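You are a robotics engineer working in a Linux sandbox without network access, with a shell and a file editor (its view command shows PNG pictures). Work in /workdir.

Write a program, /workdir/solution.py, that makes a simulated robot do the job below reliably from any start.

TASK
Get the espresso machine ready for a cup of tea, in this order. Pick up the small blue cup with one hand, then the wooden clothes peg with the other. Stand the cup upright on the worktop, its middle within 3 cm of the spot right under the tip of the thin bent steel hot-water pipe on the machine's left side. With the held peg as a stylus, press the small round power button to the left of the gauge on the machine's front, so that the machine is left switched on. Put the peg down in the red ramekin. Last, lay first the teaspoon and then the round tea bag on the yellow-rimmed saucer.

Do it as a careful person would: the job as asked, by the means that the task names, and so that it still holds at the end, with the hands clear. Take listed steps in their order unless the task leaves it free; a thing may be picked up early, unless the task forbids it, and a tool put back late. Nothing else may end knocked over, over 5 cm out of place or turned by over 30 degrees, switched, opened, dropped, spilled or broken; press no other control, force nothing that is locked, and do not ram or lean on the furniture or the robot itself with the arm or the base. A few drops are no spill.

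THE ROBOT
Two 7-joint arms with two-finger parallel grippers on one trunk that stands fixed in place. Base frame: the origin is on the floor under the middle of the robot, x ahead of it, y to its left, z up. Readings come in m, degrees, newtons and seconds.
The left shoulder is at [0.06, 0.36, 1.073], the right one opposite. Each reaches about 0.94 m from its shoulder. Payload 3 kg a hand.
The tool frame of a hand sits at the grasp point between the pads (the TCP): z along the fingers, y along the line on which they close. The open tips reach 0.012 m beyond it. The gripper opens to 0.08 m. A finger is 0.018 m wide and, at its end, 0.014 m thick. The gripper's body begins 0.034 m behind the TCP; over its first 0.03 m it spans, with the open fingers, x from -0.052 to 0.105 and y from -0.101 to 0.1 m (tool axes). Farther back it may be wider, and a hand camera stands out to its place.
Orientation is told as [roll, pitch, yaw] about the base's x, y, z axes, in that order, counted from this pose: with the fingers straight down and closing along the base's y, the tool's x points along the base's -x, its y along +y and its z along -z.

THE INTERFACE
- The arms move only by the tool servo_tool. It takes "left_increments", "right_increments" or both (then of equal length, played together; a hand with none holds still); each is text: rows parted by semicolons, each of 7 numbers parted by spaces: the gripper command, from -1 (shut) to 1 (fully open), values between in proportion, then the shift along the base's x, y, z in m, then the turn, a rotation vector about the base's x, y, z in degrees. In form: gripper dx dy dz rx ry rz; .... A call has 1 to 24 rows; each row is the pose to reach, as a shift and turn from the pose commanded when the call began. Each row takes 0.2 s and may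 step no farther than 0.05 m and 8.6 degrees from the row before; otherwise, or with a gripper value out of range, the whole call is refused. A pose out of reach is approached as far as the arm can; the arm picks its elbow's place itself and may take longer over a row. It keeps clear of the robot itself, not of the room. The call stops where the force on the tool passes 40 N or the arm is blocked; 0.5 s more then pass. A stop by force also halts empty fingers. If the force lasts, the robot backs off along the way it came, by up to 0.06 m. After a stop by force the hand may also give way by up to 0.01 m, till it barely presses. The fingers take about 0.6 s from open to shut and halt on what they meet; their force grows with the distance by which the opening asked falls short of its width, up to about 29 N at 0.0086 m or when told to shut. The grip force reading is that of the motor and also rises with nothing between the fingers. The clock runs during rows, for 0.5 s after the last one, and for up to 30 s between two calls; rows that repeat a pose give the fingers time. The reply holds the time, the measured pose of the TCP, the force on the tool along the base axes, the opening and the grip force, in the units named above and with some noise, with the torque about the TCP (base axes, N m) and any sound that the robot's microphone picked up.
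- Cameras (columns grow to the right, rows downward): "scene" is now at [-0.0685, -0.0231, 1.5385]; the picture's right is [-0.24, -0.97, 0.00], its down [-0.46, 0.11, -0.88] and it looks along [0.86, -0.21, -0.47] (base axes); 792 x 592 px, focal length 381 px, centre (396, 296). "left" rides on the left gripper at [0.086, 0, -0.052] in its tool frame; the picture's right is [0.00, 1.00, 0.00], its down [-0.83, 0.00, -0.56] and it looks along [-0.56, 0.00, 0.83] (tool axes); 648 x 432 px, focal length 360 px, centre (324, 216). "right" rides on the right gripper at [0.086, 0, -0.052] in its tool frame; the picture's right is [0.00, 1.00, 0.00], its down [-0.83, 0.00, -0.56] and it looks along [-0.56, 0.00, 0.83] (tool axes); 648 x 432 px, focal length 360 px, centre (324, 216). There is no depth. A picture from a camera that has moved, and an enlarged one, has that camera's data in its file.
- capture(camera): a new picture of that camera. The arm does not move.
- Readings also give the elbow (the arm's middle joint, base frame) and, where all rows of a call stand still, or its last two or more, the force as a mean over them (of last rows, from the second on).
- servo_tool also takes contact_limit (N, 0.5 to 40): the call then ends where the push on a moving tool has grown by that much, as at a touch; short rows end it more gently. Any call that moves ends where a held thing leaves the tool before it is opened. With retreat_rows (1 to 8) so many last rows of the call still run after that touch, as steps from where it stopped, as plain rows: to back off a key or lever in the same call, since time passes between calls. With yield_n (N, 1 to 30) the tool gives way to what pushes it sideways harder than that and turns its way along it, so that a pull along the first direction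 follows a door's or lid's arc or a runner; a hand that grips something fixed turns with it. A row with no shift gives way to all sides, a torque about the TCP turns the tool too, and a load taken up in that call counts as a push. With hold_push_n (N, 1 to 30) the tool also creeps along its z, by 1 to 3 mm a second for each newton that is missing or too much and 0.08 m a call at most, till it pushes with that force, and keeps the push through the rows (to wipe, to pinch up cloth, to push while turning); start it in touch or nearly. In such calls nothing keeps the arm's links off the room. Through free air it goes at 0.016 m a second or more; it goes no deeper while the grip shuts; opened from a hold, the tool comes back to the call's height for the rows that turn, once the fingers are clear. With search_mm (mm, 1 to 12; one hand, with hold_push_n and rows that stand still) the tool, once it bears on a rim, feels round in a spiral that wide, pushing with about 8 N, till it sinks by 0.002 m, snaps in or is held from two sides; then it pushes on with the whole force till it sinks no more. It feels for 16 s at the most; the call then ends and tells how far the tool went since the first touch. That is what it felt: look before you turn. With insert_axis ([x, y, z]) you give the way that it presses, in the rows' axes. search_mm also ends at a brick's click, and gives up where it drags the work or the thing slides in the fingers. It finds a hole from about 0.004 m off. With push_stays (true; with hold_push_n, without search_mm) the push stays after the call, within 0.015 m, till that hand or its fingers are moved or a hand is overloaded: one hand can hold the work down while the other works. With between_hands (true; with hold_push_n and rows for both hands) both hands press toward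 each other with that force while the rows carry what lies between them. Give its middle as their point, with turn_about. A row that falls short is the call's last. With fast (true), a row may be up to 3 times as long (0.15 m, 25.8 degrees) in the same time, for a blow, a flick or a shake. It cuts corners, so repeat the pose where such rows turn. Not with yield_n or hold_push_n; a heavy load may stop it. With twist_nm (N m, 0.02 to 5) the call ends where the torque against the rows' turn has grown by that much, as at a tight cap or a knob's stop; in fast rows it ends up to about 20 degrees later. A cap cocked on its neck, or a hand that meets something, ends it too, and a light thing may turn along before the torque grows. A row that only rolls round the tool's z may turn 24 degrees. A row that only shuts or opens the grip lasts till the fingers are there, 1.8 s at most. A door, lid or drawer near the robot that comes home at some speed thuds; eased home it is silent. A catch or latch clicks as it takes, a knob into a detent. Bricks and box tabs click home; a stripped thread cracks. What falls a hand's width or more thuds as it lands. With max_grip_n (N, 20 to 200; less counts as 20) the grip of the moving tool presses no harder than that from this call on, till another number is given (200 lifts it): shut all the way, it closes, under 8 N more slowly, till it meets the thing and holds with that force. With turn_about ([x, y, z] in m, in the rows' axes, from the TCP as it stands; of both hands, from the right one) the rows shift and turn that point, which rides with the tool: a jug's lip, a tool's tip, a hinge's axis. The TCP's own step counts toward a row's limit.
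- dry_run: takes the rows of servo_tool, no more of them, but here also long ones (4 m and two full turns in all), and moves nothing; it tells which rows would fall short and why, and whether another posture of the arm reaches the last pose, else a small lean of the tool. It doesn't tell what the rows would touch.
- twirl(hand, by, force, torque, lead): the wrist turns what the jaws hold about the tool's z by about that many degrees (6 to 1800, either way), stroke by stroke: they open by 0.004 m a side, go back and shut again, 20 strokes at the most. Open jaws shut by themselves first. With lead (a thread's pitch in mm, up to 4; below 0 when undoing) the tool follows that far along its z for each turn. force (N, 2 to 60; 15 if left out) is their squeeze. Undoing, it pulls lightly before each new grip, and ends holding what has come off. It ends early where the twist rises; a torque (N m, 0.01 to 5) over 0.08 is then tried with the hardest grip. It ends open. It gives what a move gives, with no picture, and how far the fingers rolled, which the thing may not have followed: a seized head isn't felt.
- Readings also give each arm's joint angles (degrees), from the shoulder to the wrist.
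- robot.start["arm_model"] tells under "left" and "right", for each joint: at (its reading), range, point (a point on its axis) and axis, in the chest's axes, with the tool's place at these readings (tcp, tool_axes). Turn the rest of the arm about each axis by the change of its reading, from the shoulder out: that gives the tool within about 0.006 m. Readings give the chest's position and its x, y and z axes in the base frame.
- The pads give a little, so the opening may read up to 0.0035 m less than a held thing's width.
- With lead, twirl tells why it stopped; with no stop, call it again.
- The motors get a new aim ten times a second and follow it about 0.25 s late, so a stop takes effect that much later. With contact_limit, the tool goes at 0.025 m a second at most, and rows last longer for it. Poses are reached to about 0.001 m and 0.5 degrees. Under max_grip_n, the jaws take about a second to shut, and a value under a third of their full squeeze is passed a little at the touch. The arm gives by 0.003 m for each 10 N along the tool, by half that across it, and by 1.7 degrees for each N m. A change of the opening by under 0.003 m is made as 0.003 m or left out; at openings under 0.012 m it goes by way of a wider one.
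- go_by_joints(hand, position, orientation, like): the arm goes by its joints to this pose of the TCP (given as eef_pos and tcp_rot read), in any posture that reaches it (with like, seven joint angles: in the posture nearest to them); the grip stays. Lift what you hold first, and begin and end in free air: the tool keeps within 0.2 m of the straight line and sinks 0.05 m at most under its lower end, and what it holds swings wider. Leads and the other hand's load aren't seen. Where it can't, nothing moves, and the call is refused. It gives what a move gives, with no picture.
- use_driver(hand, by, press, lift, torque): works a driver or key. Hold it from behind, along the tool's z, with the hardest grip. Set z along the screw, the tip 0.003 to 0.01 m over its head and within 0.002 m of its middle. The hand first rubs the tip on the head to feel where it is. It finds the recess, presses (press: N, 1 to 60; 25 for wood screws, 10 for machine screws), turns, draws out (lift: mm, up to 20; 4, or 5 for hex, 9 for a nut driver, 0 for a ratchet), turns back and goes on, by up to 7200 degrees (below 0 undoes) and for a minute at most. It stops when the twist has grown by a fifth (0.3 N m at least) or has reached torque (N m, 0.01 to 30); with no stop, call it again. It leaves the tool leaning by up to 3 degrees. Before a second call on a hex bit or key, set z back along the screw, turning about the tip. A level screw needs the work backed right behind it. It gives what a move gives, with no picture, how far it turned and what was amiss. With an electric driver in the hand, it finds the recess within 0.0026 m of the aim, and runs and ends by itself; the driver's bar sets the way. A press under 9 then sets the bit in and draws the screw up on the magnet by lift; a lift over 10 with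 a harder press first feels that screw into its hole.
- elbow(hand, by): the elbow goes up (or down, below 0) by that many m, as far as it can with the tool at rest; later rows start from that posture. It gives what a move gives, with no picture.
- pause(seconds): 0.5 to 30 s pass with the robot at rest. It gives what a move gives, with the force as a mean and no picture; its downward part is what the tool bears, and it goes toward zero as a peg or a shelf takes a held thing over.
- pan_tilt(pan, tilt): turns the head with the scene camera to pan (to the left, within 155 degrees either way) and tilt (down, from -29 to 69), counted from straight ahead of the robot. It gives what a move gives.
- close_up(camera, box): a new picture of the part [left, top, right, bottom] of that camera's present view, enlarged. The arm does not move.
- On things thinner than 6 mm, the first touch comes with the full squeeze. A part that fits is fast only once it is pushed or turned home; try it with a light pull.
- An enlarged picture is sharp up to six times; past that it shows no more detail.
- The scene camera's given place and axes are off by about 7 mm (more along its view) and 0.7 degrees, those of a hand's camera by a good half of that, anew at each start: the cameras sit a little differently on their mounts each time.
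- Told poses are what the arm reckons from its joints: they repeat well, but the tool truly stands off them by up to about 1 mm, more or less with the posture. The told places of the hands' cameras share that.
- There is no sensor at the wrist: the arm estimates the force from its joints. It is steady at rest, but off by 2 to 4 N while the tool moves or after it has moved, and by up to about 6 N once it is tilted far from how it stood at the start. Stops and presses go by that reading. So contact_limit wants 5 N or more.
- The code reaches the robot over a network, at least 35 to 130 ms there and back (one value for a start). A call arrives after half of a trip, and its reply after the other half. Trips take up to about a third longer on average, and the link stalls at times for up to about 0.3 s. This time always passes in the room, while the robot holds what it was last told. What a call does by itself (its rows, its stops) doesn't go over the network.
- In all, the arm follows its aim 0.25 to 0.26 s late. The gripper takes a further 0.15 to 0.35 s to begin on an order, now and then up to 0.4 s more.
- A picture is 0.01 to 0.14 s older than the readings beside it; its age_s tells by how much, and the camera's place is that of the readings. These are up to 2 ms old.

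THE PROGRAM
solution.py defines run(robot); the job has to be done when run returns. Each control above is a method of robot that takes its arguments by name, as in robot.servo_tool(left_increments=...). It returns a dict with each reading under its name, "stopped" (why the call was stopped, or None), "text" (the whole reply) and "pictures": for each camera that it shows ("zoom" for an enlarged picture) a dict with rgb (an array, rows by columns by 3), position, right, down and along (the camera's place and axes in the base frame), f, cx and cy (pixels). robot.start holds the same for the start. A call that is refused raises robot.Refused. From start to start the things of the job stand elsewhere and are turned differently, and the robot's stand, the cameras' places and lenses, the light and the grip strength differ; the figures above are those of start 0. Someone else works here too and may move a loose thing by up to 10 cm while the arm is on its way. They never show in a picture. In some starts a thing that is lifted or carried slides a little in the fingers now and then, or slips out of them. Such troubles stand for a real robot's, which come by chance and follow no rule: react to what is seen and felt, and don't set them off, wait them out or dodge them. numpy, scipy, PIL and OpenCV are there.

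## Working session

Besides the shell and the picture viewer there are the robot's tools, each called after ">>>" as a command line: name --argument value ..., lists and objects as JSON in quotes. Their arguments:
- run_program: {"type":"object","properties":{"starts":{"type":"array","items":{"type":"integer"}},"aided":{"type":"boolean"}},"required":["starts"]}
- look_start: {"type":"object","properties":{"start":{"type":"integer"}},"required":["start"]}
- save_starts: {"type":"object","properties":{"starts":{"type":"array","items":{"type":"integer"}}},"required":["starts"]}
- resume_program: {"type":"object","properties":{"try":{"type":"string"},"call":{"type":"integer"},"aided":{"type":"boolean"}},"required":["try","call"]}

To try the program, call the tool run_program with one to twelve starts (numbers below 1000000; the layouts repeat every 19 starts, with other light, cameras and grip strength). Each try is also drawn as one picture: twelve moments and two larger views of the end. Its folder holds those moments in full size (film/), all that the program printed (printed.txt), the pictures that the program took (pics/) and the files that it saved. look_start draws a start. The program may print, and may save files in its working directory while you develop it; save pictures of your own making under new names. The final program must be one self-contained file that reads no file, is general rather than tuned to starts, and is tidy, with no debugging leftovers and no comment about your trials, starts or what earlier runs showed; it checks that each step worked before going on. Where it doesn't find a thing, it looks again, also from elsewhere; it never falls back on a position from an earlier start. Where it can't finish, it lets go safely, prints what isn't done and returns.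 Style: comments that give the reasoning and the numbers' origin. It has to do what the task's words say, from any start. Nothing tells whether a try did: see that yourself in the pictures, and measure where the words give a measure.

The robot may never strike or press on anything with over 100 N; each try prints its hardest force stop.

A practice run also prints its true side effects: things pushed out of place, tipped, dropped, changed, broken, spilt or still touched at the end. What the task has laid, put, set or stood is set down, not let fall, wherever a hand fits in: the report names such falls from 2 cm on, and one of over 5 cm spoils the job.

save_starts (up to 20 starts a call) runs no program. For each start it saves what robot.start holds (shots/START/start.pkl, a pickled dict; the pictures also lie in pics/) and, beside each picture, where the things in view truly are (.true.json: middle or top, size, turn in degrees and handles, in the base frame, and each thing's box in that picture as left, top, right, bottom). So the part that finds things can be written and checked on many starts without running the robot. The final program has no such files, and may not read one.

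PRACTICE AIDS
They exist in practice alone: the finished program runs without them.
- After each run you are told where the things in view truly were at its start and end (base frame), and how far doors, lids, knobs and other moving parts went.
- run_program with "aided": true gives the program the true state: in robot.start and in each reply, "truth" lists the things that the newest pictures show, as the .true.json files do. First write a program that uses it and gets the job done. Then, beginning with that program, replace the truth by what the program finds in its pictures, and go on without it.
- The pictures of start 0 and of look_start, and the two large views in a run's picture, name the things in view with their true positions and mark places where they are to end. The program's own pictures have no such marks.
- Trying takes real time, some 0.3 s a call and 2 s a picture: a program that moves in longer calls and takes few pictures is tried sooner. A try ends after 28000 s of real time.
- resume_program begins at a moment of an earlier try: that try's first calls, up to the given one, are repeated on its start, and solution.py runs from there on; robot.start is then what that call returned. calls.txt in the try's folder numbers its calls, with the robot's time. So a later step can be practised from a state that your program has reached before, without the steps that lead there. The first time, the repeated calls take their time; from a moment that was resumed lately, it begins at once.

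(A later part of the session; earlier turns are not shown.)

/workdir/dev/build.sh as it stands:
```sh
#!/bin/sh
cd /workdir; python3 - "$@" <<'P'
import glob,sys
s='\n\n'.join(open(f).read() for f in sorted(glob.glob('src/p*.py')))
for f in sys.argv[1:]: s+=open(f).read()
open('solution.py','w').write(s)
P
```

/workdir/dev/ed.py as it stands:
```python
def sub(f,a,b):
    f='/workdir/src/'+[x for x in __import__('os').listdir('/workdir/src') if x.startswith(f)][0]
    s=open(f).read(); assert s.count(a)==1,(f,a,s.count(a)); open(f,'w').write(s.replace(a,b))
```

```bash
cd /workdir; python3 - <<'P'
import sys; sys.path.insert(0,'dev')
from ed import sub
sub('p3','''    """Fits the hold on the peg to a picture from the side, for slips of up to the pads' width.
    The hold stays as it was where less than a third of the peg's outline shows."""''','''    """Fits the hold on the peg to a picture from the side, for slips of up to the pads' width and
    swivels of up to 50 degrees. The hold stays as it was where less than a third of the outline shows."""''')
sub('p3','np.arange(-12, 13) * 0.05)\n    best, shown','np.arange(-17, 18) * 0.05)\n    best, shown')
sub('p9','''            except Setback as setback:
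                print(f"Setback: {setback}.")
        return False''','''            except (Setback, ValueError) as setback:      # a fit or a search may meet a degenerate case
                print(f"Setback: {setback}.")
        return False''')
P
sh dev/build.sh; python3 -c "import ast;ast.parse(open('solution.py').read())"; wc solution.py; awk 'length>120' solution.py; cat dev/fk.sh; grep -n "peg hold" runs/01[123]_*/log.txt | awk '{print $1,$4,$5,$6,$7,$8,$9,$10}' | head -70
```

```text
 1874 12359 96278 solution.py
#!/bin/sh
# fk.sh seed [-d]
cd /workdir/dev; python3 fake.py $2 $1 0 2 4 6 8 10 12 14 16 18 > /tmp/fa.txt 2>&1 & (sleep 1; python3 fake.py $2 $1 1 3 5 7 9 11 13 15 17 > /tmp/fb.txt 2>&1); wait; cat /tmp/fa.txt /tmp/fb.txt | sort -n
runs/011_start39/log.txt:31: 0.46 [-0.0005 -0.0001 0. ]  
runs/011_start39/log.txt:40: 0.46 [ 0.0002 -0.0004 0.0094]  
runs/011_start39/log.txt:45: 0.71 [-0.0011 -0.0002 0. ]  
runs/011_start45/log.txt:32: 0.61 [-0.0008 0.0012 -0.0631]   
runs/011_start45/log.txt:41: 0.58 [ 0. -0.0001 0.0206]  
runs/011_start45/log.txt:48: 0.57 [-0.0001 0.0002 -0.0056]   
runs/011_start45/log.txt:57: 0.53 [-0.0014 -0.0008 -0.0169]   
runs/011_start45/log.txt:63: 0.63 [ 0.0034 0.0029 -0.165 ] 
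runs/011_start45/log.txt:68: 0.57 [-0.003 -0.0001 0.0394]   
runs/011_start46/log.txt:32: 0.67 [ 0.0023 -0.0005 -0.0394]  
runs/011_start46/log.txt:43: 0.64 [-0.0006 0. 0.0094]   
runs/011_start46/log.txt:48: 0.72 [-0.004 0.0004 0.015 ]  
runs/011_start47/log.txt:31: 0.49 [-0.001 -0.0008 0.0338]   
runs/011_start47/log.txt:41: 0.53 [ 0.0001 0.0006 -0.0031]  
runs/011_start47/log.txt:46: 0.71 [ 0.0041 0.0008 -0.015 ] 
runs/011_start49/log.txt:32: 0.53 [0.001 0.0012 0.1131]   
runs/011_start49/log.txt:38: 0.51 [-0.0005 -0.0004 0.0225]   
runs/011_start49/log.txt:45: 0.51 [ 0. 0.0002 -0.0019]  
runs/011_start49/log.txt:50: 0.55 [ 0.003 0.0002 -0.0481]  
runs/011_start50/log.txt:31: 0.67 [-0.0005 0. -0.015 ]  
runs/011_start50/log.txt:39: 0.66 [0.0002 0. 0.0019]   
runs/011_start50/log.txt:44: 0.56 [ 0.0032 -0.0009 0.0131]  
runs/012_start50/log.txt:41: 0.53 [-0.0001 0.0002 -0.0444]   
runs/012_start50/log.txt:50: 0.54 [-0.0001 0. -0.0112]   
runs/012_start50/log.txt:55: 0.58 [ 0.0014 -0.0009 0.0225]  
runs/012_start51/log.txt:31: 0.6 [ 0.0011 0.001 -0.0038]  
runs/012_start51/log.txt:39: 0.6 [ 0. -0.0005 0.0019]  
runs/012_start51/log.txt:46: 0.59 [ 0.0009 -0.0009 -0.0131]  
runs/012_start51/log.txt:54: 0.58 [ 0. 0.0001 -0.0056]  
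runs/012_start51/log.txt:59: 0.66 [ 0.0011 -0.0002 0.0056]  
runs/012_start52/log.txt:32: 0.61 [-0.002 -0.0008 -0.0112]   
runs/012_start52/log.txt:41: 0.6 [-0.0029 0. 0.0019]   
runs/012_start52/log.txt:46: 0.42 [-0.0019 -0.0001 -0.0469]   
runs/012_start53/log.txt:33: 0.48 [-0.006 0.0001 -0.0631]   
runs/012_start53/log.txt:43: 0.46 [ 0. 0. -0.0038]  
runs/012_start53/log.txt:48: 0.65 [-0.0018 -0.0019 -0.045 ]  
runs/012_start55/log.txt:34: 0.4 [-0.0011 -0.0011 -0.0112]   
runs/012_start55/log.txt:42: 0.42 [ 0. -0.0002 0.0056]  
runs/012_start55/log.txt:48: 0.71 [0.0049 0.0014 0.0069]   
runs/012_start56/log.txt:31: 0.6 [ 0.0001 -0.0019 -0.0131]  
runs/012_start56/log.txt:41: 0.61 [ 0.0015 0. -0.0188]  
runs/012_start56/log.txt:46: 0.57 [-0.0031 -0.0009 -0.0094]   
runs/013_start57/log.txt:32: [1.7 0. 3.3] 6.4   
runs/013_start57/log.txt:37: [-0.4 0. -0.7] 0.4   
runs/013_start57/log.txt:42: [ 0. 0. -0.2] 0.1  
runs/013_start58/log.txt:32: [-0.7 0. -0.3] 0.4   
runs/013_start58/log.txt:37: [ 0.2 0. -0.3] 0.1  
runs/013_start58/log.txt:42: [ 2.7 0. -1.2] 0.8  
runs/013_start59/log.txt:31: [-1.5 0. 0.6] 0.1   
runs/013_start59/log.txt:36: [-0.4 0. 0.1] 0.1   
runs/013_start59/log.txt:41: [-0.9 0. -0.3] 0.1   
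runs/013_start60/log.txt:31: [ 1.9 0. -1.4] 0.1  
runs/013_start60/log.txt:36: [-0.2 -0. 1. ] 1.8  
runs/013_start60/log.txt:41: [2.8 0. 0.5] 0.6   
runs/013_start61/log.txt:53: [1. 0. 2.2] 0.1   
runs/013_start61/log.txt:58: [ 0.1 0. -0.1] 0.5  
runs/013_start61/log.txt:63: [ 2.5 0. -1.2] 0.5  
runs/013_start62/log.txt:32: [-7.6 0. 0.5] 4.3   
runs/013_start62/log.txt:37: [1.3 0. 1.5] 1.6   
runs/013_start62/log.txt:42: [ 1.7 -0. 1.5] 2.6  
runs/013_start63/log.txt:32: [-1.7 -0. 0.6] 1.0   
runs/013_start63/log.txt:37: [-0.1 0. 0.7] 0.1   
runs/013_start63/log.txt:42: [ 1.1 0. -1.2] 0.2  
runs/013_start64/log.txt:39: [-0.2 0. -0.2] 0.8   
runs/013_start64/log.txt:44: [ 0. 0. -0.1] 0.0  
runs/013_start64/log.txt:49: [-1.9 0. 0.7] 0.8   
runs/013_start65/log.txt:33: [-6.3 0. 28.7] 33.1   
runs/013_start65/log.txt:38: [0.4 0. 0.2] 1.3   
runs/013_start65/log.txt:43: [ 0.3 0. -0.3] 0.4  
runs/013_start65/log.txt:48: [-0.8 0. -1.2] 5.5   
```

>>> run_program --starts '[69,70,71,72,73,74,75,76,77,78,79,80]' --aided false

```text
start 69: the program ran to its end; ended at 199 s after 114 calls; force stops 0; side effects: none; picture: runs/014_start69/film.png
truly, at the start (base frame, m): espresso cup middle [0.713, -0.166, 0.949], turned 0.0 degrees; dolly peg middle [0.702, 0.076, 0.926], turned 50.0 degrees; hot water spout spot top [0.827, 0.016, 0.92], turned 0.0 degrees; espresso power button middle [0.874, -0.07, 1.203], slid to -0.0 (shut 0.0, open 0.003); ramekin middle [0.65, -0.038, 0.943], turned -176.0 degrees; teaspoon middle [0.808, -0.266, 0.927], turned 84.0 degrees; saucer middle [0.64, -0.28, 0.929], turned 0.0 degrees; tea bag middle [0.61, -0.17, 0.925]; fridge door middle [0.561, 0.524, 1.486], turned to 0.0 degrees (shut 0.0, open 100.0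)
truly, at the end (base frame, m): espresso cup middle [0.826, 0.022, 0.949], turned 55.0 degrees; dolly peg middle [0.651, -0.057, 0.96], turned 4.0 degrees; hot water spout spot top [0.827, 0.016, 0.92], turned 0.0 degrees; espresso power button middle [0.874, -0.07, 1.203], slid to -0.0 (shut 0.0, open 0.003); ramekin middle [0.65, -0.038, 0.943], turned -176.0 degrees; teaspoon middle [0.665, -0.272, 0.94], turned 155.0 degrees; saucer middle [0.64, -0.28, 0.929], turned 0.0 degrees; tea bag middle [0.629, -0.306, 0.933]; fridge door middle [0.561, 0.524, 1.486], turned to 0.0 degrees (shut 0.0, open 100.0)
truly, parts that move: espresso power button slides from 0 (shut) to 3 (open) mm: -0 at the start, -0 to 2.5 on the way, -0 at the end; fridge door turns from 0 (shut) to 100 (open) degrees: 0 at the start, 0 to 0 on the way, 0 at the end; brew button slides from 0 (shut) to 3 (open) mm: -0 at the start, -0 to -0 on the way, -0 at the end; hot water dial turns from 0 (shut) to 90 (open) degrees: 0 at the start, 0 to 0 on the way, 0 at the end; group head clamp slides from 0 (shut) to 9 (open) mm: 0 at the start, 0 to 0 on the way, 0 at the end; kettle lid turns from 0 (shut) to 82 (open) degrees: -0 at the start, -0 to -0 on the way, -0 at the end; cutlery top drawer slides from 0 (shut) to 420 (open) mm: 0 at the start, 0 to 0 on the way, 0 at the end; kettle switch turns from 0 (shut) to 14 (open) degrees: 0 at the start, 0 to 0 on the way, 0 at the end
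Setback: the machine is still off.
All done.

start 70: the program ran to its end; ended at 187 s after 109 calls; force stops 0; side effects: none; picture: runs/014_start70/film.png
truly, at the start (base frame, m): espresso cup middle [0.715, -0.063, 0.949], turned 0.0 degrees; dolly peg middle [0.725, 0.162, 0.926], turned -33.0 degrees; hot water spout spot top [0.827, 0.116, 0.92], turned 0.0 degrees; ramekin middle [0.601, 0.173, 0.943], turned -44.0 degrees; teaspoon middle [0.77, -0.19, 0.927], turned 0.0 degrees; saucer middle [0.64, -0.18, 0.929], turned 0.0 degrees; tea bag middle [0.61, -0.07, 0.925]; fridge door middle [0.561, 0.624, 1.486], turned to 0.0 degrees (shut 0.0, open 100.0)
truly, at the end (base frame, m): espresso cup middle [0.834, 0.122, 0.949], turned 40.0 degrees; dolly peg middle [0.592, 0.159, 0.959], turned -30.0 degrees; hot water spout spot top [0.827, 0.116, 0.92], turned 0.0 degrees; ramekin middle [0.601, 0.173, 0.943], turned -44.0 degrees; teaspoon middle [0.659, -0.181, 0.94], turned 153.0 degrees; saucer middle [0.64, -0.18, 0.929], turned 0.0 degrees; tea bag middle [0.629, -0.204, 0.933]
truly, parts that move: fridge door turns from 0 (shut) to 100 (open) degrees: 0 at the start, 0 to 0 on the way, 0 at the end; hot water dial turns from 0 (shut) to 90 (open) degrees: 0 at the start, 0 to 0 on the way, 0 at the end; group head clamp slides from 0 (shut) to 9 (open) mm: 0 at the start, 0 to 0 on the way, 0 at the end; kettle lid turns from 0 (shut) to 82 (open) degrees: -0 at the start, -0 to -0 on the way, -0 at the end; espresso power button slides from 0 (shut) to 3 (open) mm: -0 at the start, -0 to 2.6 on the way, -0 at the end; brew button slides from 0 (shut) to 3 (open) mm: -0 at the start, -0 to -0 on the way, -0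 at the end; kettle switch turns from 0 (shut) to 14 (open) degrees: 0 at the start, 0 to 0 on the way, 0 at the end; cutlery top drawer slides from 0 (shut) to 420 (open) mm: 0 at the start, 0 to 0 on the way, 0 at the end
All done.

start 71: the program ran to its end; ended at 276 s after 150 calls; force stops 0; side effects: none; picture: runs/014_start71/film.png
truly, at the start (base frame, m): espresso cup middle [0.71, -0.056, 0.949], turned 0.0 degrees; dolly peg middle [0.724, 0.131, 0.926], turned -47.0 degrees; hot water spout spot top [0.827, 0.116, 0.92], turned 0.0 degrees; espresso power button middle [0.874, 0.03, 1.203], slid to -0.0 (shut 0.0, open 0.003); ramekin middle [0.617, 0.212, 0.943], turned 82.0 degrees; teaspoon middle [0.764, -0.152, 0.927], turned 35.0 degrees; saucer middle [0.597, -0.205, 0.929], turned 9.0 degrees; tea bag middle [0.61, -0.07, 0.925]
truly, at the end (base frame, m): espresso cup middle [0.836, 0.119, 0.949], turned 34.0 degrees; dolly peg middle [0.611, 0.202, 0.957], turned -26.0 degrees; hot water spout spot top [0.827, 0.116, 0.92], turned 0.0 degrees; espresso power button middle [0.874, 0.03, 1.203], slid to -0.0 (shut 0.0, open 0.003); ramekin middle [0.617, 0.212, 0.943], turned 82.0 degrees; teaspoon middle [0.623, -0.198, 0.94], turned 159.0 degrees; saucer middle [0.597, -0.205, 0.929], turned 9.0 degrees; tea bag middle [0.592, -0.232, 0.933]
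truly, parts that move: espresso power button slides from 0 (shut) to 3 (open) mm: -0 at the start, -0 to 1.7 on the way, -0 at the end; hot water dial turns from 0 (shut) to 90 (open) degrees: 0 at the start, 0 to 0 on the way, 0 at the end; group head clamp slides from 0 (shut) to 9 (open) mm: 0 at the start, 0 to 0 on the way, 0 at the end; kettle lid turns from 0 (shut) to 82 (open) degrees: -0 at the start, -0 to -0 on the way, -0 at the end; brew button slides from 0 (shut) to 3 (open) mm: -0 at the start, -0 to -0 on the way, -0 at the end; kettle switch turns from 0 (shut) to 14 (open) degrees: 0 at the start, 0 to 0 on the way, 0 at the end; cutlery top drawer slides from 0 (shut) to 420 (open) mm: 0 at the start, 0 to 0 on the way, 0 at the end; far hob knob turns from 0 (shut) to 160 (open) degrees: 0 at the start, 0 to 0 on the way, 0 at the end
Setback: the saucer is not where it was.
Setback: the saucer is not where it was.
Setback: the saucer is not where it was.
All done.

start 72: the program ran to its end; ended at 192 s after 112 calls; force stops 0; side effects: none; picture: runs/014_start72/film.png
truly, at the start (base frame, m): espresso cup middle [0.684, 0.091, 0.949], turned 0.0 degrees; dolly peg middle [0.694, 0.229, 0.926], turned 122.0 degrees; hot water spout spot top [0.777, 0.166, 0.92], turned 0.0 degrees; espresso power button middle [0.824, 0.08, 1.203], slid to -0.0 (shut 0.0, open 0.003); ramekin middle [0.554, 0.174, 0.943], turned -112.0 degrees; teaspoon middle [0.749, -0.08, 0.927], turned -145.0 degrees; saucer middle [0.59, -0.13, 0.929], turned 0.0 degrees; tea bag middle [0.56, -0.02, 0.925]; hot water dial middle [0.841, 0.18, 1.203], turned to 0.0 degrees (shut 0.0, open 90.0)
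truly, at the end (base frame, m): espresso cup middle [0.777, 0.168, 0.949], turned 27.0 degrees; dolly peg middle [0.539, 0.173, 0.96], turned 103.0 degrees; hot water spout spot top [0.777, 0.166, 0.92], turned 0.0 degrees; espresso power button middle [0.824, 0.08, 1.203], slid to -0.0 (shut 0.0, open 0.003); ramekin middle [0.554, 0.174, 0.943], turned -112.0 degrees; teaspoon middle [0.611, -0.124, 0.94], turned 153.0 degrees; saucer middle [0.59, -0.13, 0.929], turned 0.0 degrees; tea bag middle [0.578, -0.156, 0.933]
truly, parts that move: espresso power button slides from 0 (shut) to 3 (open) mm: -0 at the start, -0 to 2.6 on the way, -0 at the end; hot water dial turns from 0 (shut) to 90 (open) degrees: 0 at the start, 0 to 0 on the way, 0 at the end; group head clamp slides from 0 (shut) to 9 (open) mm: 0 at the start, 0 to 0 on the way, 0 at the end; kettle lid turns from 0 (shut) to 82 (open) degrees: -0 at the start, -0 to -0 on the way, -0 at the end; brew button slides from 0 (shut) to 3 (open) mm: -0 at the start, -0 to -0 on the way, -0 at the end; cutlery top drawer slides from 0 (shut) to 420 (open) mm: 0 at the start, 0 to 0 on the way, 0 at the end; kettle switch turns from 0 (shut) to 14 (open) degrees: 0 at the start, 0 to 0 on the way, 0 at the end; far hob knob turns from 0 (shut) to 160 (open) degrees: 0 at the start, 0 to 0 on the way, 0 at the end
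All done.

start 73: the program ran to its end; ended at 280 s after 150 calls; force stops 0; side effects: none; picture: runs/014_start73/film.png
truly, at the start (base frame, m): espresso cup middle [0.727, -0.153, 0.949], turned 0.0 degrees; dolly peg middle [0.64, 0.119, 0.926], turned 44.0 degrees; hot water spout spot top [0.777, 0.066, 0.92], turned 0.0 degrees; espresso power button middle [0.824, -0.02, 1.203], slid to -0.0 (shut 0.0, open 0.003); ramekin middle [0.651, -0.042, 0.943], turned -33.0 degrees; teaspoon middle [0.766, -0.287, 0.927], turned 177.0 degrees; saucer middle [0.59, -0.23, 0.929], turned 0.0 degrees; tea bag middle [0.56, -0.12, 0.925]
truly, at the end (base frame, m): espresso cup middle [0.777, 0.071, 0.949], turned 44.0 degrees; dolly peg middle [0.65, -0.055, 0.959], turned 163.0 degrees; hot water spout spot top [0.777, 0.066, 0.92], turned 0.0 degrees; espresso power button middle [0.824, -0.02, 1.203], slid to -0.0 (shut 0.0, open 0.003); ramekin middle [0.651, -0.042, 0.943], turned -33.0 degrees; teaspoon middle [0.607, -0.257, 0.936], turned 151.0 degrees; saucer middle [0.59, -0.23, 0.929], turned 0.0 degrees; tea bag middle [0.611, -0.208, 0.933]; fridge door middle [0.511, 0.574, 1.486], turned to 0.0 degrees (shut 0.0, open 100.0)
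truly, parts that move: espresso power button slides from 0 (shut) to 3 (open) mm: -0 at the start, -0 to 2.2 on the way, -0 at the end; fridge door turns from 0 (shut) to 100 (open) degrees: 0 at the start, 0 to 0 on the way, 0 at the end; brew button slides from 0 (shut) to 3 (open) mm: -0 at the start, -0 to -0 on the way, -0 at the end; hot water dial turns from 0 (shut) to 90 (open) degrees: 0 at the start, 0 to 0 on the way, 0 at the end; group head clamp slides from 0 (shut) to 9 (open) mm: 0 at the start, 0 to 0 on the way, 0 at the end; kettle lid turns from 0 (shut) to 82 (open) degrees: -0 at the start, -0 to -0 on the way, -0 at the end; kettle switch turns from 0 (shut) to 14 (open) degrees: 0 at the start, 0 to 0 on the way, 0 at the end; cutlery top drawer slides from 0 (shut) to 420 (open) mm: 0 at the start, 0 to 0 on the way, 0 at the end
Setback: the fingers missed the peg.
Setback: things keep moving as the left hand comes to take the peg.
Setback: the spoon slipped out of the fingers.
All done.

start 74: the program ran to its end; ended at 179 s after 105 calls; force stops 0; side effects: none; picture: runs/014_start74/film.png
truly, at the start (base frame, m): espresso cup middle [0.75, -0.281, 0.949], turned 0.0 degrees; dolly peg middle [0.619, 0.164, 0.926], turned 34.0 degrees; hot water spout spot top [0.777, 0.066, 0.92], turned 0.0 degrees; espresso power button middle [0.824, -0.02, 1.203], slid to -0.0 (shut 0.0, open 0.003); ramekin middle [0.638, -0.08, 0.943], turned 144.0 degrees; teaspoon middle [0.759, -0.215, 0.927], turned -172.0 degrees; saucer middle [0.59, -0.23, 0.929], turned 0.0 degrees; tea bag middle [0.56, -0.12, 0.925]
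truly, at the end (base frame, m): espresso cup middle [0.772, 0.072, 0.949], turned 56.0 degrees; dolly peg middle [0.643, -0.095, 0.958], turned 22.0 degrees; espresso power button middle [0.824, -0.02, 1.203], slid to -0.0 (shut 0.0, open 0.003); ramekin middle [0.638, -0.081, 0.943], turned 143.0 degrees; teaspoon middle [0.562, -0.24, 0.94], turned 54.0 degrees; saucer middle [0.59, -0.23, 0.929], turned 0.0 degrees; tea bag middle [0.608, -0.251, 0.933]; fridge door middle [0.511, 0.574, 1.486], turned to 0.0 degrees (shut 0.0, open 100.0)
truly, parts that move: espresso power button slides from 0 (shut) to 3 (open) mm: -0 at the start, -0 to 3 on the way, -0 at the end; fridge door turns from 0 (shut) to 100 (open) degrees: 0 at the start, 0 to 0 on the way, 0 at the end; hot water dial turns from 0 (shut) to 90 (open) degrees: 0 at the start, 0 to 0 on the way, 0 at the end; group head clamp slides from 0 (shut) to 9 (open) mm: 0 at the start, 0 to 0 on the way, 0 at the end; kettle lid turns from 0 (shut) to 82 (open) degrees: -0 at the start, -0 to -0 on the way, -0 at the end; brew button slides from 0 (shut) to 3 (open) mm: -0 at the start, -0 to -0 on the way, -0 at the end; kettle switch turns from 0 (shut) to 14 (open) degrees: 0 at the start, 0 to 0 on the way, 0 at the end; far hob knob turns from 0 (shut) to 160 (open) degrees: 0 at the start, 0 to 0 on the way, 0 at the end
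All done.

start 75: the program ran to its end; ended at 211 s after 118 calls; force stops 0; side effects: none; picture: runs/014_start75/film.png
truly, at the start (base frame, m): espresso cup middle [0.708, -0.129, 0.949], turned 0.0 degrees; dolly peg middle [0.636, 0.111, 0.926], turned -157.0 degrees; hot water spout spot top [0.827, 0.016, 0.92], turned 0.0 degrees; espresso power button middle [0.874, -0.07, 1.203], slid to -0.0 (shut 0.0, open 0.003); ramekin middle [0.585, -0.018, 0.943], turned 20.0 degrees; teaspoon middle [0.788, -0.274, 0.927], turned 98.0 degrees; saucer middle [0.606, -0.299, 0.929], turned -174.0 degrees; tea bag middle [0.61, -0.17, 0.925]; fridge door middle [0.561, 0.524, 1.486], turned to 0.0 degrees (shut 0.0, open 100.0)
truly, at the end (base frame, m): espresso cup middle [0.832, 0.022, 0.949], turned 25.0 degrees; dolly peg middle [0.578, -0.03, 0.959], turned 143.0 degrees; hot water spout spot top [0.827, 0.016, 0.92], turned 0.0 degrees; ramekin middle [0.585, -0.018, 0.943], turned 20.0 degrees; teaspoon middle [0.633, -0.294, 0.94], turned 150.0 degrees; saucer middle [0.606, -0.299, 0.929], turned -174.0 degrees; tea bag middle [0.596, -0.324, 0.933]; fridge door middle [0.561, 0.524, 1.486], turned to 0.0 degrees (shut 0.0, open 100.0)
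truly, parts that move: espresso power button slides from 0 (shut) to 3 (open) mm: -0 at the start, -0 to 2.5 on the way, -0 at the end; fridge door turns from 0 (shut) to 100 (open) degrees: 0 at the start, 0 to 0 on the way, 0 at the end; brew button slides from 0 (shut) to 3 (open) mm: -0 at the start, -0 to -0 on the way, -0 at the end; hot water dial turns from 0 (shut) to 90 (open) degrees: 0 at the start, 0 to 0 on the way, 0 at the end; group head clamp slides from 0 (shut) to 9 (open) mm: 0 at the start, 0 to 0 on the way, 0 at the end; kettle lid turns from 0 (shut) to 82 (open) degrees: -0 at the start, -0 to -0 on the way, -0 at the end; cutlery top drawer slides from 0 (shut) to 420 (open) mm: 0 at the start, 0 to 0 on the way, 0 at the end; kettle switch turns from 0 (shut) to 14 (open) degrees: 0 at the start, 0 to 0 on the way, 0 at the end
All done.

start 76: the program ran to its end; ended at 194 s after 107 calls; force stops 0; side effects: none; picture: runs/014_start76/film.png
truly, at the start (base frame, m): espresso cup middle [0.646, -0.104, 0.949], turned 0.0 degrees; dolly peg middle [0.619, 0.163, 0.926], turned 130.0 degrees; hot water spout spot top [0.777, 0.066, 0.92], turned 0.0 degrees; espresso power button middle [0.824, -0.02, 1.203], slid to -0.0 (shut 0.0, open 0.003); ramekin middle [0.646, 0.009, 0.943], turned -2.0 degrees; teaspoon middle [0.725, -0.223, 0.927], turned 96.0 degrees; saucer middle [0.59, -0.23, 0.929], turned 0.0 degrees; tea bag middle [0.56, -0.12, 0.925]
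truly, at the end (base frame, m): espresso cup middle [0.778, 0.068, 0.949], turned -9.0 degrees; dolly peg middle [0.66, 0.006, 0.959], turned -105.0 degrees; hot water spout spot top [0.777, 0.066, 0.92], turned 0.0 degrees; espresso power button middle [0.824, -0.02, 1.203], slid to -0.0 (shut 0.0, open 0.003); ramekin middle [0.646, 0.009, 0.943], turned -2.0 degrees; teaspoon middle [0.612, -0.223, 0.94], turned 154.0 degrees; saucer middle [0.59, -0.23, 0.929], turned 0.0 degrees; tea bag middle [0.578, -0.256, 0.933]; fridge door middle [0.511, 0.574, 1.486], turned to 0.0 degrees (shut 0.0, open 100.0)
truly, parts that move: espresso power button slides from 0 (shut) to 3 (open) mm: -0 at the start, -0 to 1.9 on the way, -0 at the end; fridge door turns from 0 (shut) to 100 (open) degrees: 0 at the start, 0 to 0 on the way, 0 at the end; brew button slides from 0 (shut) to 3 (open) mm: -0 at the start, -0 to -0 on the way, -0 at the end; hot water dial turns from 0 (shut) to 90 (open) degrees: 0 at the start, 0 to 0 on the way, 0 at the end; group head clamp slides from 0 (shut) to 9 (open) mm: 0 at the start, 0 to 0 on the way, 0 at the end; kettle lid turns from 0 (shut) to 82 (open) degrees: -0 at the start, -0 to -0 on the way, -0 at the end; kettle switch turns from 0 (shut) to 14 (open) degrees: 0 at the start, 0 to 0 on the way, 0 at the end; cutlery top drawer slides from 0 (shut) to 420 (open) mm: 0 at the start, 0 to 0 on the way, 0 at the end
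All done.

start 77: the program ran to its end; ended at 487 s after 180 calls; force stops 0; side effects: teaspoon was let fall 4 cm into its place; picture: runs/014_start77/film.png
truly, at the start (base frame, m): espresso cup middle [0.699, -0.11, 0.949], turned 0.0 degrees; dolly peg middle [0.6, 0.149, 0.926], turned 0.0 degrees; hot water spout spot top [0.777, 0.066, 0.92], turned 0.0 degrees; espresso power button middle [0.824, -0.02, 1.203], slid to -0.0 (shut 0.0, open 0.003); ramekin middle [0.57, 0.02, 0.943], turned 0.0 degrees; teaspoon middle [0.72, -0.24, 0.927], turned 0.0 degrees; saucer middle [0.59, -0.23, 0.929], turned 0.0 degrees; tea bag middle [0.56, -0.12, 0.925]
truly, at the end (base frame, m): espresso cup middle [0.786, 0.073, 0.949], turned 35.0 degrees; dolly peg middle [0.556, 0.01, 0.959], turned -61.0 degrees; hot water spout spot top [0.777, 0.066, 0.92], turned 0.0 degrees; espresso power button middle [0.824, -0.02, 1.203], slid to -0.0 (shut 0.0, open 0.003); ramekin middle [0.57, 0.02, 0.943], turned -1.0 degrees; teaspoon middle [0.715, -0.26, 0.928], turned 24.0 degrees; saucer middle [0.588, -0.228, 0.929], turned 3.0 degrees; tea bag middle [0.56, -0.12, 0.925]; fridge door middle [0.511, 0.574, 1.486], turned to 0.0 degrees (shut 0.0, open 100.0)
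truly, parts that move: espresso power button slides from 0 (shut) to 3 (open) mm: -0 at the start, -0 to 2.5 on the way, -0 at the end; fridge door turns from 0 (shut) to 100 (open) degrees: 0 at the start, 0 to 0 on the way, 0 at the end; brew button slides from 0 (shut) to 3 (open) mm: -0 at the start, -0 to -0 on the way, -0 at the end; hot water dial turns from 0 (shut) to 90 (open) degrees: 0 at the start, 0 to 0 on the way, 0 at the end; group head clamp slides from 0 (shut) to 9 (open) mm: 0 at the start, 0 to 0 on the way, 0 at the end; kettle lid turns from 0 (shut) to 82 (open) degrees: -0 at the start, -0 to -0 on the way, -0 at the end; cutlery top drawer slides from 0 (shut) to 420 (open) mm: 0 at the start, 0 to 0 on the way, 0 at the end; kettle switch turns from 0 (shut) to 14 (open) degrees: 0 at the start, 0 to 0 on the way, 0 at the end
Setback: the cup slipped out of the fingers.
Setback: the spoon slipped out of the fingers.
Setback: things keep moving as the right hand comes to take the spoon.
Setback: things keep moving as the right hand comes to take the spoon.
Setback: the spoon is not where it was.
Setback: things keep moving as the right hand comes to take the spoon.
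Setback: things keep moving as the right hand comes to take the spoon.
Setback: the spoon is not where it was.
Setback: things keep moving as the right hand comes to take the spoon.
Not done: lay the teaspoon on the saucer; lay the tea bag on the saucer.

start 78: the program ran to its end; ended at 194 s after 112 calls; force stops 0; side effects: none; picture: runs/014_start78/film.png
truly, at the start (base frame, m): espresso cup middle [0.684, 0.041, 0.949], turned 0.0 degrees; dolly peg middle [0.713, 0.214, 0.926], turned -157.0 degrees; hot water spout spot top [0.777, 0.116, 0.92], turned 0.0 degrees; espresso power button middle [0.824, 0.03, 1.203], slid to -0.0 (shut 0.0, open 0.003); ramekin middle [0.527, 0.203, 0.943], turned -85.0 degrees; teaspoon middle [0.748, -0.168, 0.927], turned 26.0 degrees; saucer middle [0.59, -0.18, 0.929], turned 0.0 degrees; tea bag middle [0.56, -0.07, 0.925]; hot water dial middle [0.841, 0.13, 1.203], turned to 0.0 degrees (shut 0.0, open 90.0)
truly, at the end (base frame, m): espresso cup middle [0.786, 0.123, 0.949], turned 28.0 degrees; dolly peg middle [0.513, 0.207, 0.959], turned 78.0 degrees; hot water spout spot top [0.777, 0.116, 0.92], turned 0.0 degrees; espresso power button middle [0.824, 0.03, 1.203], slid to -0.0 (shut 0.0, open 0.003); ramekin middle [0.526, 0.203, 0.943], turned -84.0 degrees; teaspoon middle [0.613, -0.173, 0.94], turned 155.0 degrees; saucer middle [0.59, -0.18, 0.929], turned 0.0 degrees; tea bag middle [0.579, -0.211, 0.933]
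truly, parts that move: espresso power button slides from 0 (shut) to 3 (open) mm: -0 at the start, -0 to 3 on the way, -0 at the end; hot water dial turns from 0 (shut) to 90 (open) degrees: 0 at the start, 0 to 0 on the way, 0 at the end; group head clamp slides from 0 (shut) to 9 (open) mm: 0 at the start, 0 to 0 on the way, 0 at the end; kettle lid turns from 0 (shut) to 82 (open) degrees: -0 at the start, -0 to -0 on the way, -0 at the end; brew button slides from 0 (shut) to 3 (open) mm: -0 at the start, -0 to -0 on the way, -0 at the end; kettle switch turns from 0 (shut) to 14 (open) degrees: 0 at the start, 0 to 0 on the way, 0 at the end; cutlery top drawer slides from 0 (shut) to 420 (open) mm: 0 at the start, 0 to 0 on the way, 0 at the end; far hob knob turns from 0 (shut) to 160 (open) degrees: 0 at the start, 0 to 0 on the way, 0 at the end
All done.

start 79: the program ran to its end; ended at 186 s after 104 calls; force stops 0; side effects: none; picture: runs/014_start79/film.png
truly, at the start (base frame, m): espresso cup middle [0.739, 0.068, 0.949], turned 0.0 degrees; dolly peg middle [0.748, 0.182, 0.926], turned 32.0 degrees; hot water spout spot top [0.827, 0.116, 0.92], turned 0.0 degrees; espresso power button middle [0.874, 0.03, 1.203], slid to -0.0 (shut 0.0, open 0.003); ramekin middle [0.581, 0.162, 0.943], turned 104.0 degrees; teaspoon middle [0.826, -0.178, 0.927], turned -126.0 degrees; saucer middle [0.64, -0.18, 0.929], turned 0.0 degrees; tea bag middle [0.61, -0.07, 0.925]; fridge door middle [0.561, 0.624, 1.486], turned to 0.0 degrees (shut 0.0, open 100.0)
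truly, at the end (base frame, m): espresso cup middle [0.834, 0.118, 0.949], turned 6.0 degrees; dolly peg middle [0.57, 0.154, 0.958], turned -62.0 degrees; hot water spout spot top [0.827, 0.116, 0.92], turned 0.0 degrees; ramekin middle [0.581, 0.162, 0.943], turned 103.0 degrees; teaspoon middle [0.612, -0.189, 0.94], turned 42.0 degrees; saucer middle [0.64, -0.18, 0.929], turned 0.0 degrees; tea bag middle [0.651, -0.205, 0.933]
truly, parts that move: espresso power button slides from 0 (shut) to 3 (open) mm: -0 at the start, -0 to 2.6 on the way, -0 at the end; fridge door turns from 0 (shut) to 100 (open) degrees: 0 at the start, 0 to 0 on the way, 0 at the end; hot water dial turns from 0 (shut) to 90 (open) degrees: 0 at the start, 0 to 0 on the way, 0 at the end; group head clamp slides from 0 (shut) to 9 (open) mm: 0 at the start, 0 to 0 on the way, 0 at the end; kettle lid turns from 0 (shut) to 82 (open) degrees: -0 at the start, -0 to -0 on the way, -0 at the end; brew button slides from 0 (shut) to 3 (open) mm: -0 at the start, -0 to -0 on the way, -0 at the end; kettle switch turns from 0 (shut) to 14 (open) degrees: 0 at the start, 0 to 0 on the way, 0 at the end; cutlery top drawer slides from 0 (shut) to 420 (open) mm: 0 at the start, 0 to 0 on the way, 0 at the end
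All done.

start 80: the program ran to its end; ended at 261 s after 136 calls; force stops 0; side effects: none; picture: runs/014_start80/film.png
truly, at the start (base frame, m): espresso cup middle [0.783, -0.16, 0.949], turned 0.0 degrees; dolly peg middle [0.764, 0.065, 0.926], turned -148.0 degrees; hot water spout spot top [0.877, 0.016, 0.92], turned 0.0 degrees; espresso power button middle [0.924, -0.07, 1.203], slid to -0.0 (shut 0.0, open 0.003); ramekin middle [0.669, -0.067, 0.943], turned 105.0 degrees; teaspoon middle [0.867, -0.269, 0.927], turned 158.0 degrees; saucer middle [0.69, -0.28, 0.929], turned 0.0 degrees; tea bag middle [0.66, -0.17, 0.925]
truly, at the end (base frame, m): espresso cup middle [0.882, 0.022, 0.949], turned 28.0 degrees; dolly peg middle [0.67, -0.084, 0.958], turned -97.0 degrees; hot water spout spot top [0.877, 0.016, 0.92], turned 0.0 degrees; espresso power button middle [0.924, -0.07, 1.203], slid to -0.0 (shut 0.0, open 0.003); ramekin middle [0.669, -0.067, 0.943], turned 105.0 degrees; teaspoon middle [0.665, -0.282, 0.94], turned 43.0 degrees; saucer middle [0.69, -0.28, 0.929], turned 0.0 degrees; tea bag middle [0.707, -0.299, 0.933]
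truly, parts that move: espresso power button slides from 0 (shut) to 3 (open) mm: -0 at the start, -0 to 2.8 on the way, -0 at the end; brew button slides from 0 (shut) to 3 (open) mm: -0 at the start, -0 to -0 on the way, -0 at the end; hot water dial turns from 0 (shut) to 90 (open) degrees: 0 at the start, 0 to 0 on the way, 0 at the end; group head clamp slides from 0 (shut) to 9 (open) mm: 0 at the start, 0 to 0 on the way, 0 at the end; kettle lid turns from 0 (shut) to 82 (open) degrees: -0 at the start, -0 to -0 on the way, -0 at the end; kettle switch turns from 0 (shut) to 14 (open) degrees: 0 at the start, 0 to 0 on the way, 0 at the end; cutlery top drawer slides from 0 (shut) to 420 (open) mm: 0 at the start, 0 to 0 on the way, 0 at the end; far hob knob turns from 0 (shut) to 160 (open) degrees: 0 at the start, 0 to 0 on the way, 0 at the end
Setback: the cup slipped out of the fingers.
All done.
```

View /workdir/runs/014_start77/film.png

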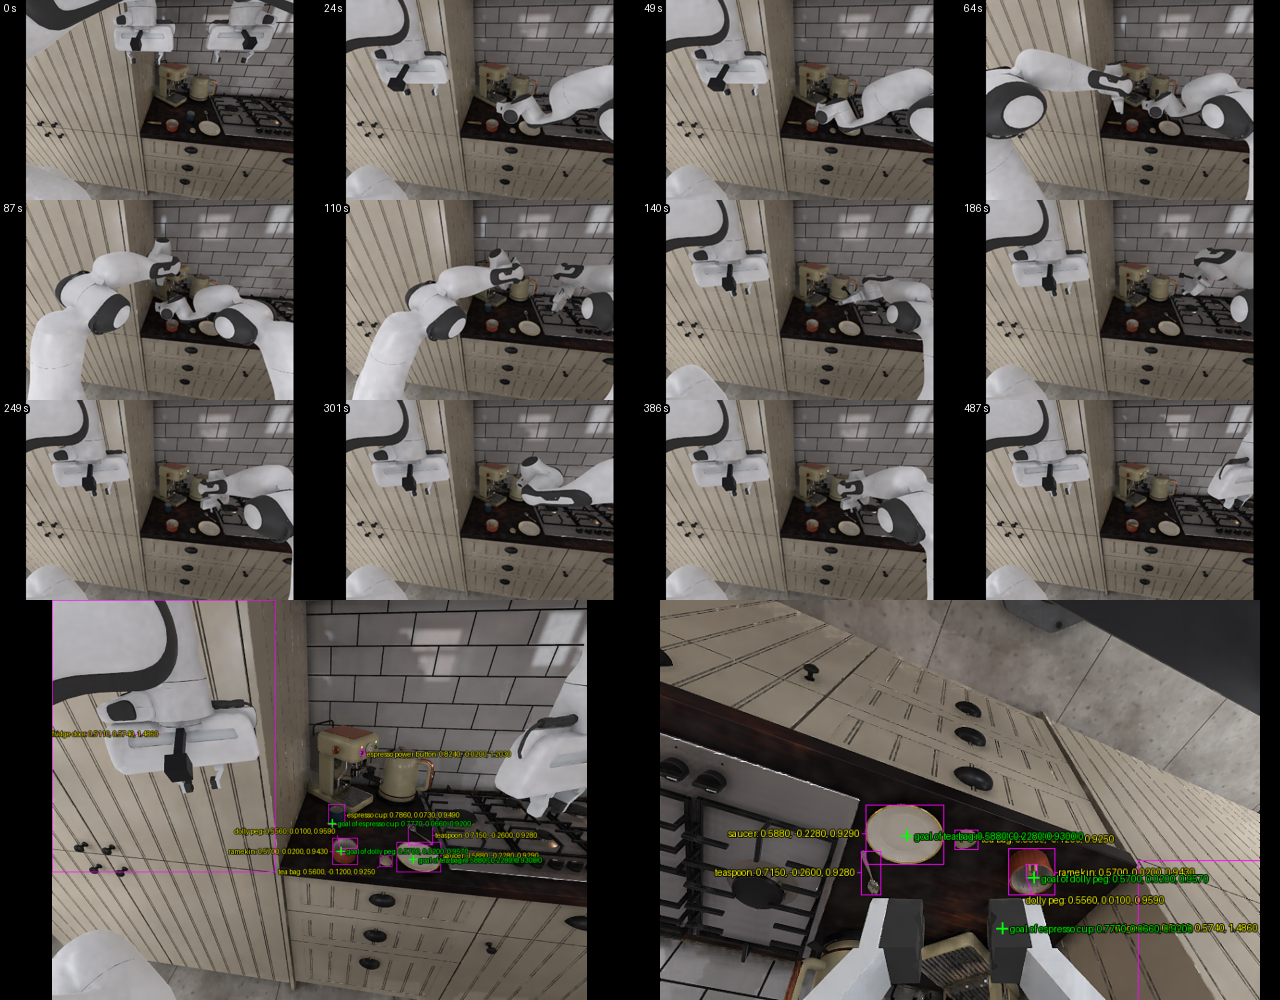

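```bash
cd /workdir; ls runs/014_start77 runs/014_start77/pics | head -120 | tr '\n' ' '; echo; cut -c1-150 runs/014_start77/calls.txt | sed -n 95,182p; cat dev/lib.py
```

```text
runs/014_start77: calls.txt film film.png pics printed.txt solution.py  runs/014_start77/pics: 000_left.json 000_left.png 000_right.json 000_right.png 000_scene.json 000_scene.png 005_right.json 005_right.png 009_right.json 009_right.png 016_right.json 016_right.png 028_right.json 028_right.png 030_right.json 030_right.png 045_left.json 045_left.png 065_right.json 065_right.png 079_right.json 079_right.png 087_right.json 087_right.png 092_right.json 092_right.png 101_right.json 101_right.png 105_right.json 105_right.png 119_right.json 119_right.png 124_right.json 124_right.png 128_right.json 128_right.png 132_right.json 132_right.png 135_right.json 135_right.png 138_right.json 138_right.png 141_right.json 141_right.png 145_right.json 145_right.png 148_right.json 148_right.png 153_right.json 153_right.png 157_right.json 157_right.png 161_right.json 161_right.png 163_right.json 163_right.png 167_right.json 167_right.png 171_right.json 171_right.png 174_right.json 174_right.png 177_right.json 177_right.png 179_right.json 179_right.png 181_right.json 181_right.png 184_right.json 184_right.png 187_right.json 187_right.png 191_right.json 191_right.png 194_right.json 194_right.png 198_right.json 198_right.png 199_right.json 199_right.png 201_right.json 201_right.png 203_right.json 203_right.png 206_right.json 206_right.png 210_right.json 210_right.png 213_right.json 213_right.png 215_right.json 215_right.png 219_right.json 219_right.png 
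95 188.4 s go_by_joints
96 190.4 s go_by_joints
97 190.5 s capture
98 199.6 s go_by_joints
99 201.2 s servo_tool
100 201.3 s capture
101 209.8 s servo_tool
102 211.4 s go_by_joints
103 211.5 s capture
104 219.9 s go_by_joints
105 221.3 s servo_tool
106 221.4 s capture
107 229.4 s go_by_joints
108 229.5 s capture
109 238.1 s servo_tool
110 239.9 s go_by_joints
111 240.0 s capture
112 249.1 s go_by_joints
113 250.4 s servo_tool
114 250.7 s capture
115 254.1 s servo_tool
116 255.8 s go_by_joints
117 255.8 s capture
118 266.2 s go_by_joints
119 269.0 s go_by_joints
120 270.4 s servo_tool
121 270.4 s capture
122 274.2 s servo_tool
123 277.1 s go_by_joints
124 279.8 s go_by_joints
125 279.9 s capture
126 284.0 s go_by_joints
127 285.4 s servo_tool
128 285.5 s capture
129 288.8 s go_by_joints
130 288.9 s capture
131 297.2 s go_by_joints
132 300.6 s go_by_joints
133 300.6 s capture
134 322.8 s servo_tool
135 325.2 s go_by_joints
136 325.3 s capture
137 334.6 s go_by_joints
138 335.9 s servo_tool
139 336.0 s capture
140 344.6 s go_by_joints
141 344.7 s capture
142 353.1 s go_by_joints
143 353.1 s capture
144 362.0 s go_by_joints
145 362.1 s capture
146 365.6 s go_by_joints
147 365.7 s capture
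148 374.2 s servo_tool
149 375.9 s go_by_joints
150 375.9 s capture
151 384.8 s go_by_joints
152 386.3 s servo_tool
153 386.4 s capture
154 395.0 s servo_tool
155 396.7 s go_by_joints
156 396.7 s capture
157 406.1 s go_by_joints
158 407.4 s servo_tool
159 407.5 s capture
160 413.4 s capture
161 415.9 s go_by_joints
162 416.0 s capture
163 419.5 s go_by_joints
164 419.6 s capture
165 422.5 s go_by_joints
166 424.5 s go_by_joints
167 424.6 s capture
168 445.9 s servo_tool
169 448.2 s go_by_joints
170 448.3 s capture
171 457.6 s go_by_joints
172 458.9 s servo_tool
173 459.0 s capture
174 467.0 s go_by_joints
175 467.1 s capture
176 475.1 s servo_tool
177 476.9 s go_by_joints
178 477.0 s capture
179 485.1 s go_by_joints
180 487.4 s go_by_joints
import sys,pickle,json,glob,time
src=''.join(open(f).read()+'\n\n' for f in sorted(glob.glob('/workdir/src/p*.py')))
open('/tmp/lib_all.py','w').write(src); exec(compile(src,'/tmp/lib_all.py','exec'))
np.set_printoptions(suppress=True,linewidth=200,precision=4)
def rpose(r,h): return np.array(r[h+'_eef_pos']),Rotation.from_euler('xyz',r[h+'_tcp_rot'],degrees=True).as_matrix()@HOME
def loadpic(path):
    c={k:np.array(v) if isinstance(v,list) else v for k,v in json.load(open(path[:-4]+'.json')).items()}
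    c['rgb']=cv2.imread(path)[...,::-1].copy(); return c
def startof(s): return pickle.load(open(f'/workdir/shots/{s}/start.pkl','rb'))
def truth(s):
    T={}
    for c in ['scene','left','right']:
        for t in json.load(open(f'/workdir/shots/{s}/pics/000_{c}.true.json'))['things']: T[t['name']]=t
    return T
def mounts(s):
    d=startof(s); M={}
    for h in ('left','right'):
        p,R=rpose(d,h); c=p+PAD_CORNERS@R.T; px,ql=pad_corners(Picture(d['pictures'][h],np.zeros(6)),c); M[h]=calibrate((d['pictures'][h],c,px))[0]
    return M
def snap(r,n): return pickle.load(open(glob.glob(f'/workdir/runs/{r:03d}_*')[0]+f'/snap{n:02d}.pkl','rb'))
def rect(P,o,eu,ev,w,h,res,grid=0.01,gamma=0.6):
    u,v=np.meshgrid(np.arange(-w,w,res),np.arange(h,-h,-res)); px=P.project(o+u[...,None]*eu+v[...,None]*ev).astype(np.float32)-0.5
    im=cv2.remap(P.rgb[...,::-1].copy(),px[...,0],px[...,1],cv2.INTER_CUBIC); im=(255*np.clip(im/255.,0,1)**gamma).astype(np.uint8)
    if grid:
      for x in np.arange(-int(w/grid),int(w/grid)+1)*grid:
        for y in np.arange(-int(h/grid),int(h/grid)+1)*grid: cv2.circle(im,(int((x+w)/res),int((h-y)/res)),2 if abs(x)+abs(y)<1e-6 else 1,(0,0,255),-1)
    return im
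def sn(run,n): return pickle.load(open(f'/workdir/runs/{run}/snap{int(n):02d}.pkl','rb'))
def offset(s): return np.array(truth(s%19)["hot water spout spot"]["top"])-[0.777,0.066,0.92]
def true_machine(s): return level_pose(np.array([0.8575,-0.05,1.203])+offset(s),np.radians(-38))
NAMES = {"cup": "espresso cup", "peg": "dolly peg", "spoon": "teaspoon", "tea bag": "tea bag", "saucer": "saucer", "ramekin": "ramekin"}
def true_pose(name, t):
    c = np.array(t["centre"]); yaw = np.radians(t.get("yaw", 0))
    if name == "peg": return level_pose(c, yaw + np.pi / 2)
    if name == "cup": c = c - 0.0195 * heading(yaw)
    z = t["foot_top_z"][0] if "foot_top_z" in t else max(WORKTOP, t["top_z"] - 0.011)
    return level_pose([c[0], c[1], z], yaw)
def hidden_of(d,chains,loads=None):
    out=[]
    for h in ('left','right'):
        ex=loaded(d[h+'_opening'],*loads[h]) if loads and loads[h][0] else fingers(d[h+'_opening'])
        c,r=chains[h].outline(np.radians(d[h+'_joint angles'])[None],ex); out.append(np.c_[c[0],r])
    return np.concatenate(out)
def draw(P,E,pose,slack=0.003,size=256,half=None):
    v=P.votes(E,(pose[0][None],pose[1][None]),slack)[0]; px=P.project(placed(pose,E[:,:3]))
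    c=(px.min(0)+px.max(0))/2; h=half or np.ptp(px,axis=0).max()*0.7+5; k=size/2/h
    im=cv2.warpAffine(np.ascontiguousarray(P.rgb[...,::-1]),np.array([[k,0,size/2-k*(c[0]-.5)],[0,k,size/2-k*(c[1]-.5)]]),(size,size),flags=cv2.INTER_CUBIC)
    im=(255*(im/255.)**0.7).astype(np.uint8)
    for p,x in zip(px,v): cv2.circle(im,tuple(np.clip((p-c)*k+size/2,-999,9999).astype(int)),2,(255,0,255) if np.isnan(x) else (0,255,0) if x>0.5 else (0,255,255) if x>0 else (0,0,255),-1)
    return im
def sheet(ims,cols,name='m1.png'):
    ims=list(ims)
    while len(ims)%cols: ims.append(0*ims[0])
    cv2.imwrite('/workdir/dev/'+name,np.vstack([np.hstack(ims[i:i+cols]) for i in range(0,len(ims),cols)]))
class Rb:
    class Refused(Exception): pass
    def __init__(s,n): s.start=startof(n)
def revive(run,n,cls=None):
    """A Job in the state of a snap."""
    s=int(run.split('start')[1]); d=sn(run,n); e=(cls or Job)(Rb(s if s<39 else s%19)); e.rig.readings=d['readings']
    for a in e.arms: a.load,a.hold=d['loads'][a.side]
    e.room=Room(0,0,0); e.room.__dict__.update(d['room']); getattr(e,d['side']).mount=d['mount']
    return e,d,Picture(d['shot'],d['mount'],d['hidden'])
def why(space,q,extra):
    c,r=space.chain.outline(np.atleast_2d(q),extra); out={}
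    for n,b in space.blocks.items():
        for k,x in enumerate(b):
            g=distance([x],c)[0]-r; out[f'{n}{k}']=(round(float(g.min()),4),int(g.argmin()))
    if space.spheres is not None: out['other']=(round(float(space.gap_to_other(c,r)[0]),4),0)
    return sorted(out.items(),key=lambda x:x[1])[:4]
```

```bash
cd /workdir; python3 - <<'P'
import cv2,numpy as np
ns=[105,119,124,128,132,135,138,141,145,148,153,157]
ims=[cv2.putText(cv2.resize((255*(cv2.imread(f'runs/014_start77/pics/{n:03d}_right.png')/255.)**0.7).astype(np.uint8),(486,324)),str(n),(5,20),0,0.7,(0,255,255),2) for n in ns]
cv2.imwrite('dev/m1.png',np.vstack([np.hstack(ims[i:i+3]) for i in range(0,12,3)]))
P
cut -c1-150 runs/014_start77/calls.txt | sed -n 72,96p | tr '\n' ';'
```

```text
72 129.3 s servo_tool;73 132.5 s servo_tool;74 134.3 s servo_tool;75 135.7 s servo_tool;76 137.7 s go_by_joints;77 139.6 s go_by_joints;78 139.7 s capture;79 143.8 s go_by_joints;80 145.2 s go_by_joints;81 147.0 s servo_tool;82 147.0 s capture;83 148.1 s servo_tool;84 150.8 s servo_tool;85 152.4 s servo_tool;86 154.4 s servo_tool;87 155.5 s servo_tool;88 156.5 s servo_tool;89 159.0 s go_by_joints;90 160.8 s servo_tool;91 162.3 s servo_tool;92 165.0 s go_by_joints;93 165.1 s capture;94 186.3 s servo_tool;95 188.4 s go_by_joints;96 190.4 s go_by_joints;
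```

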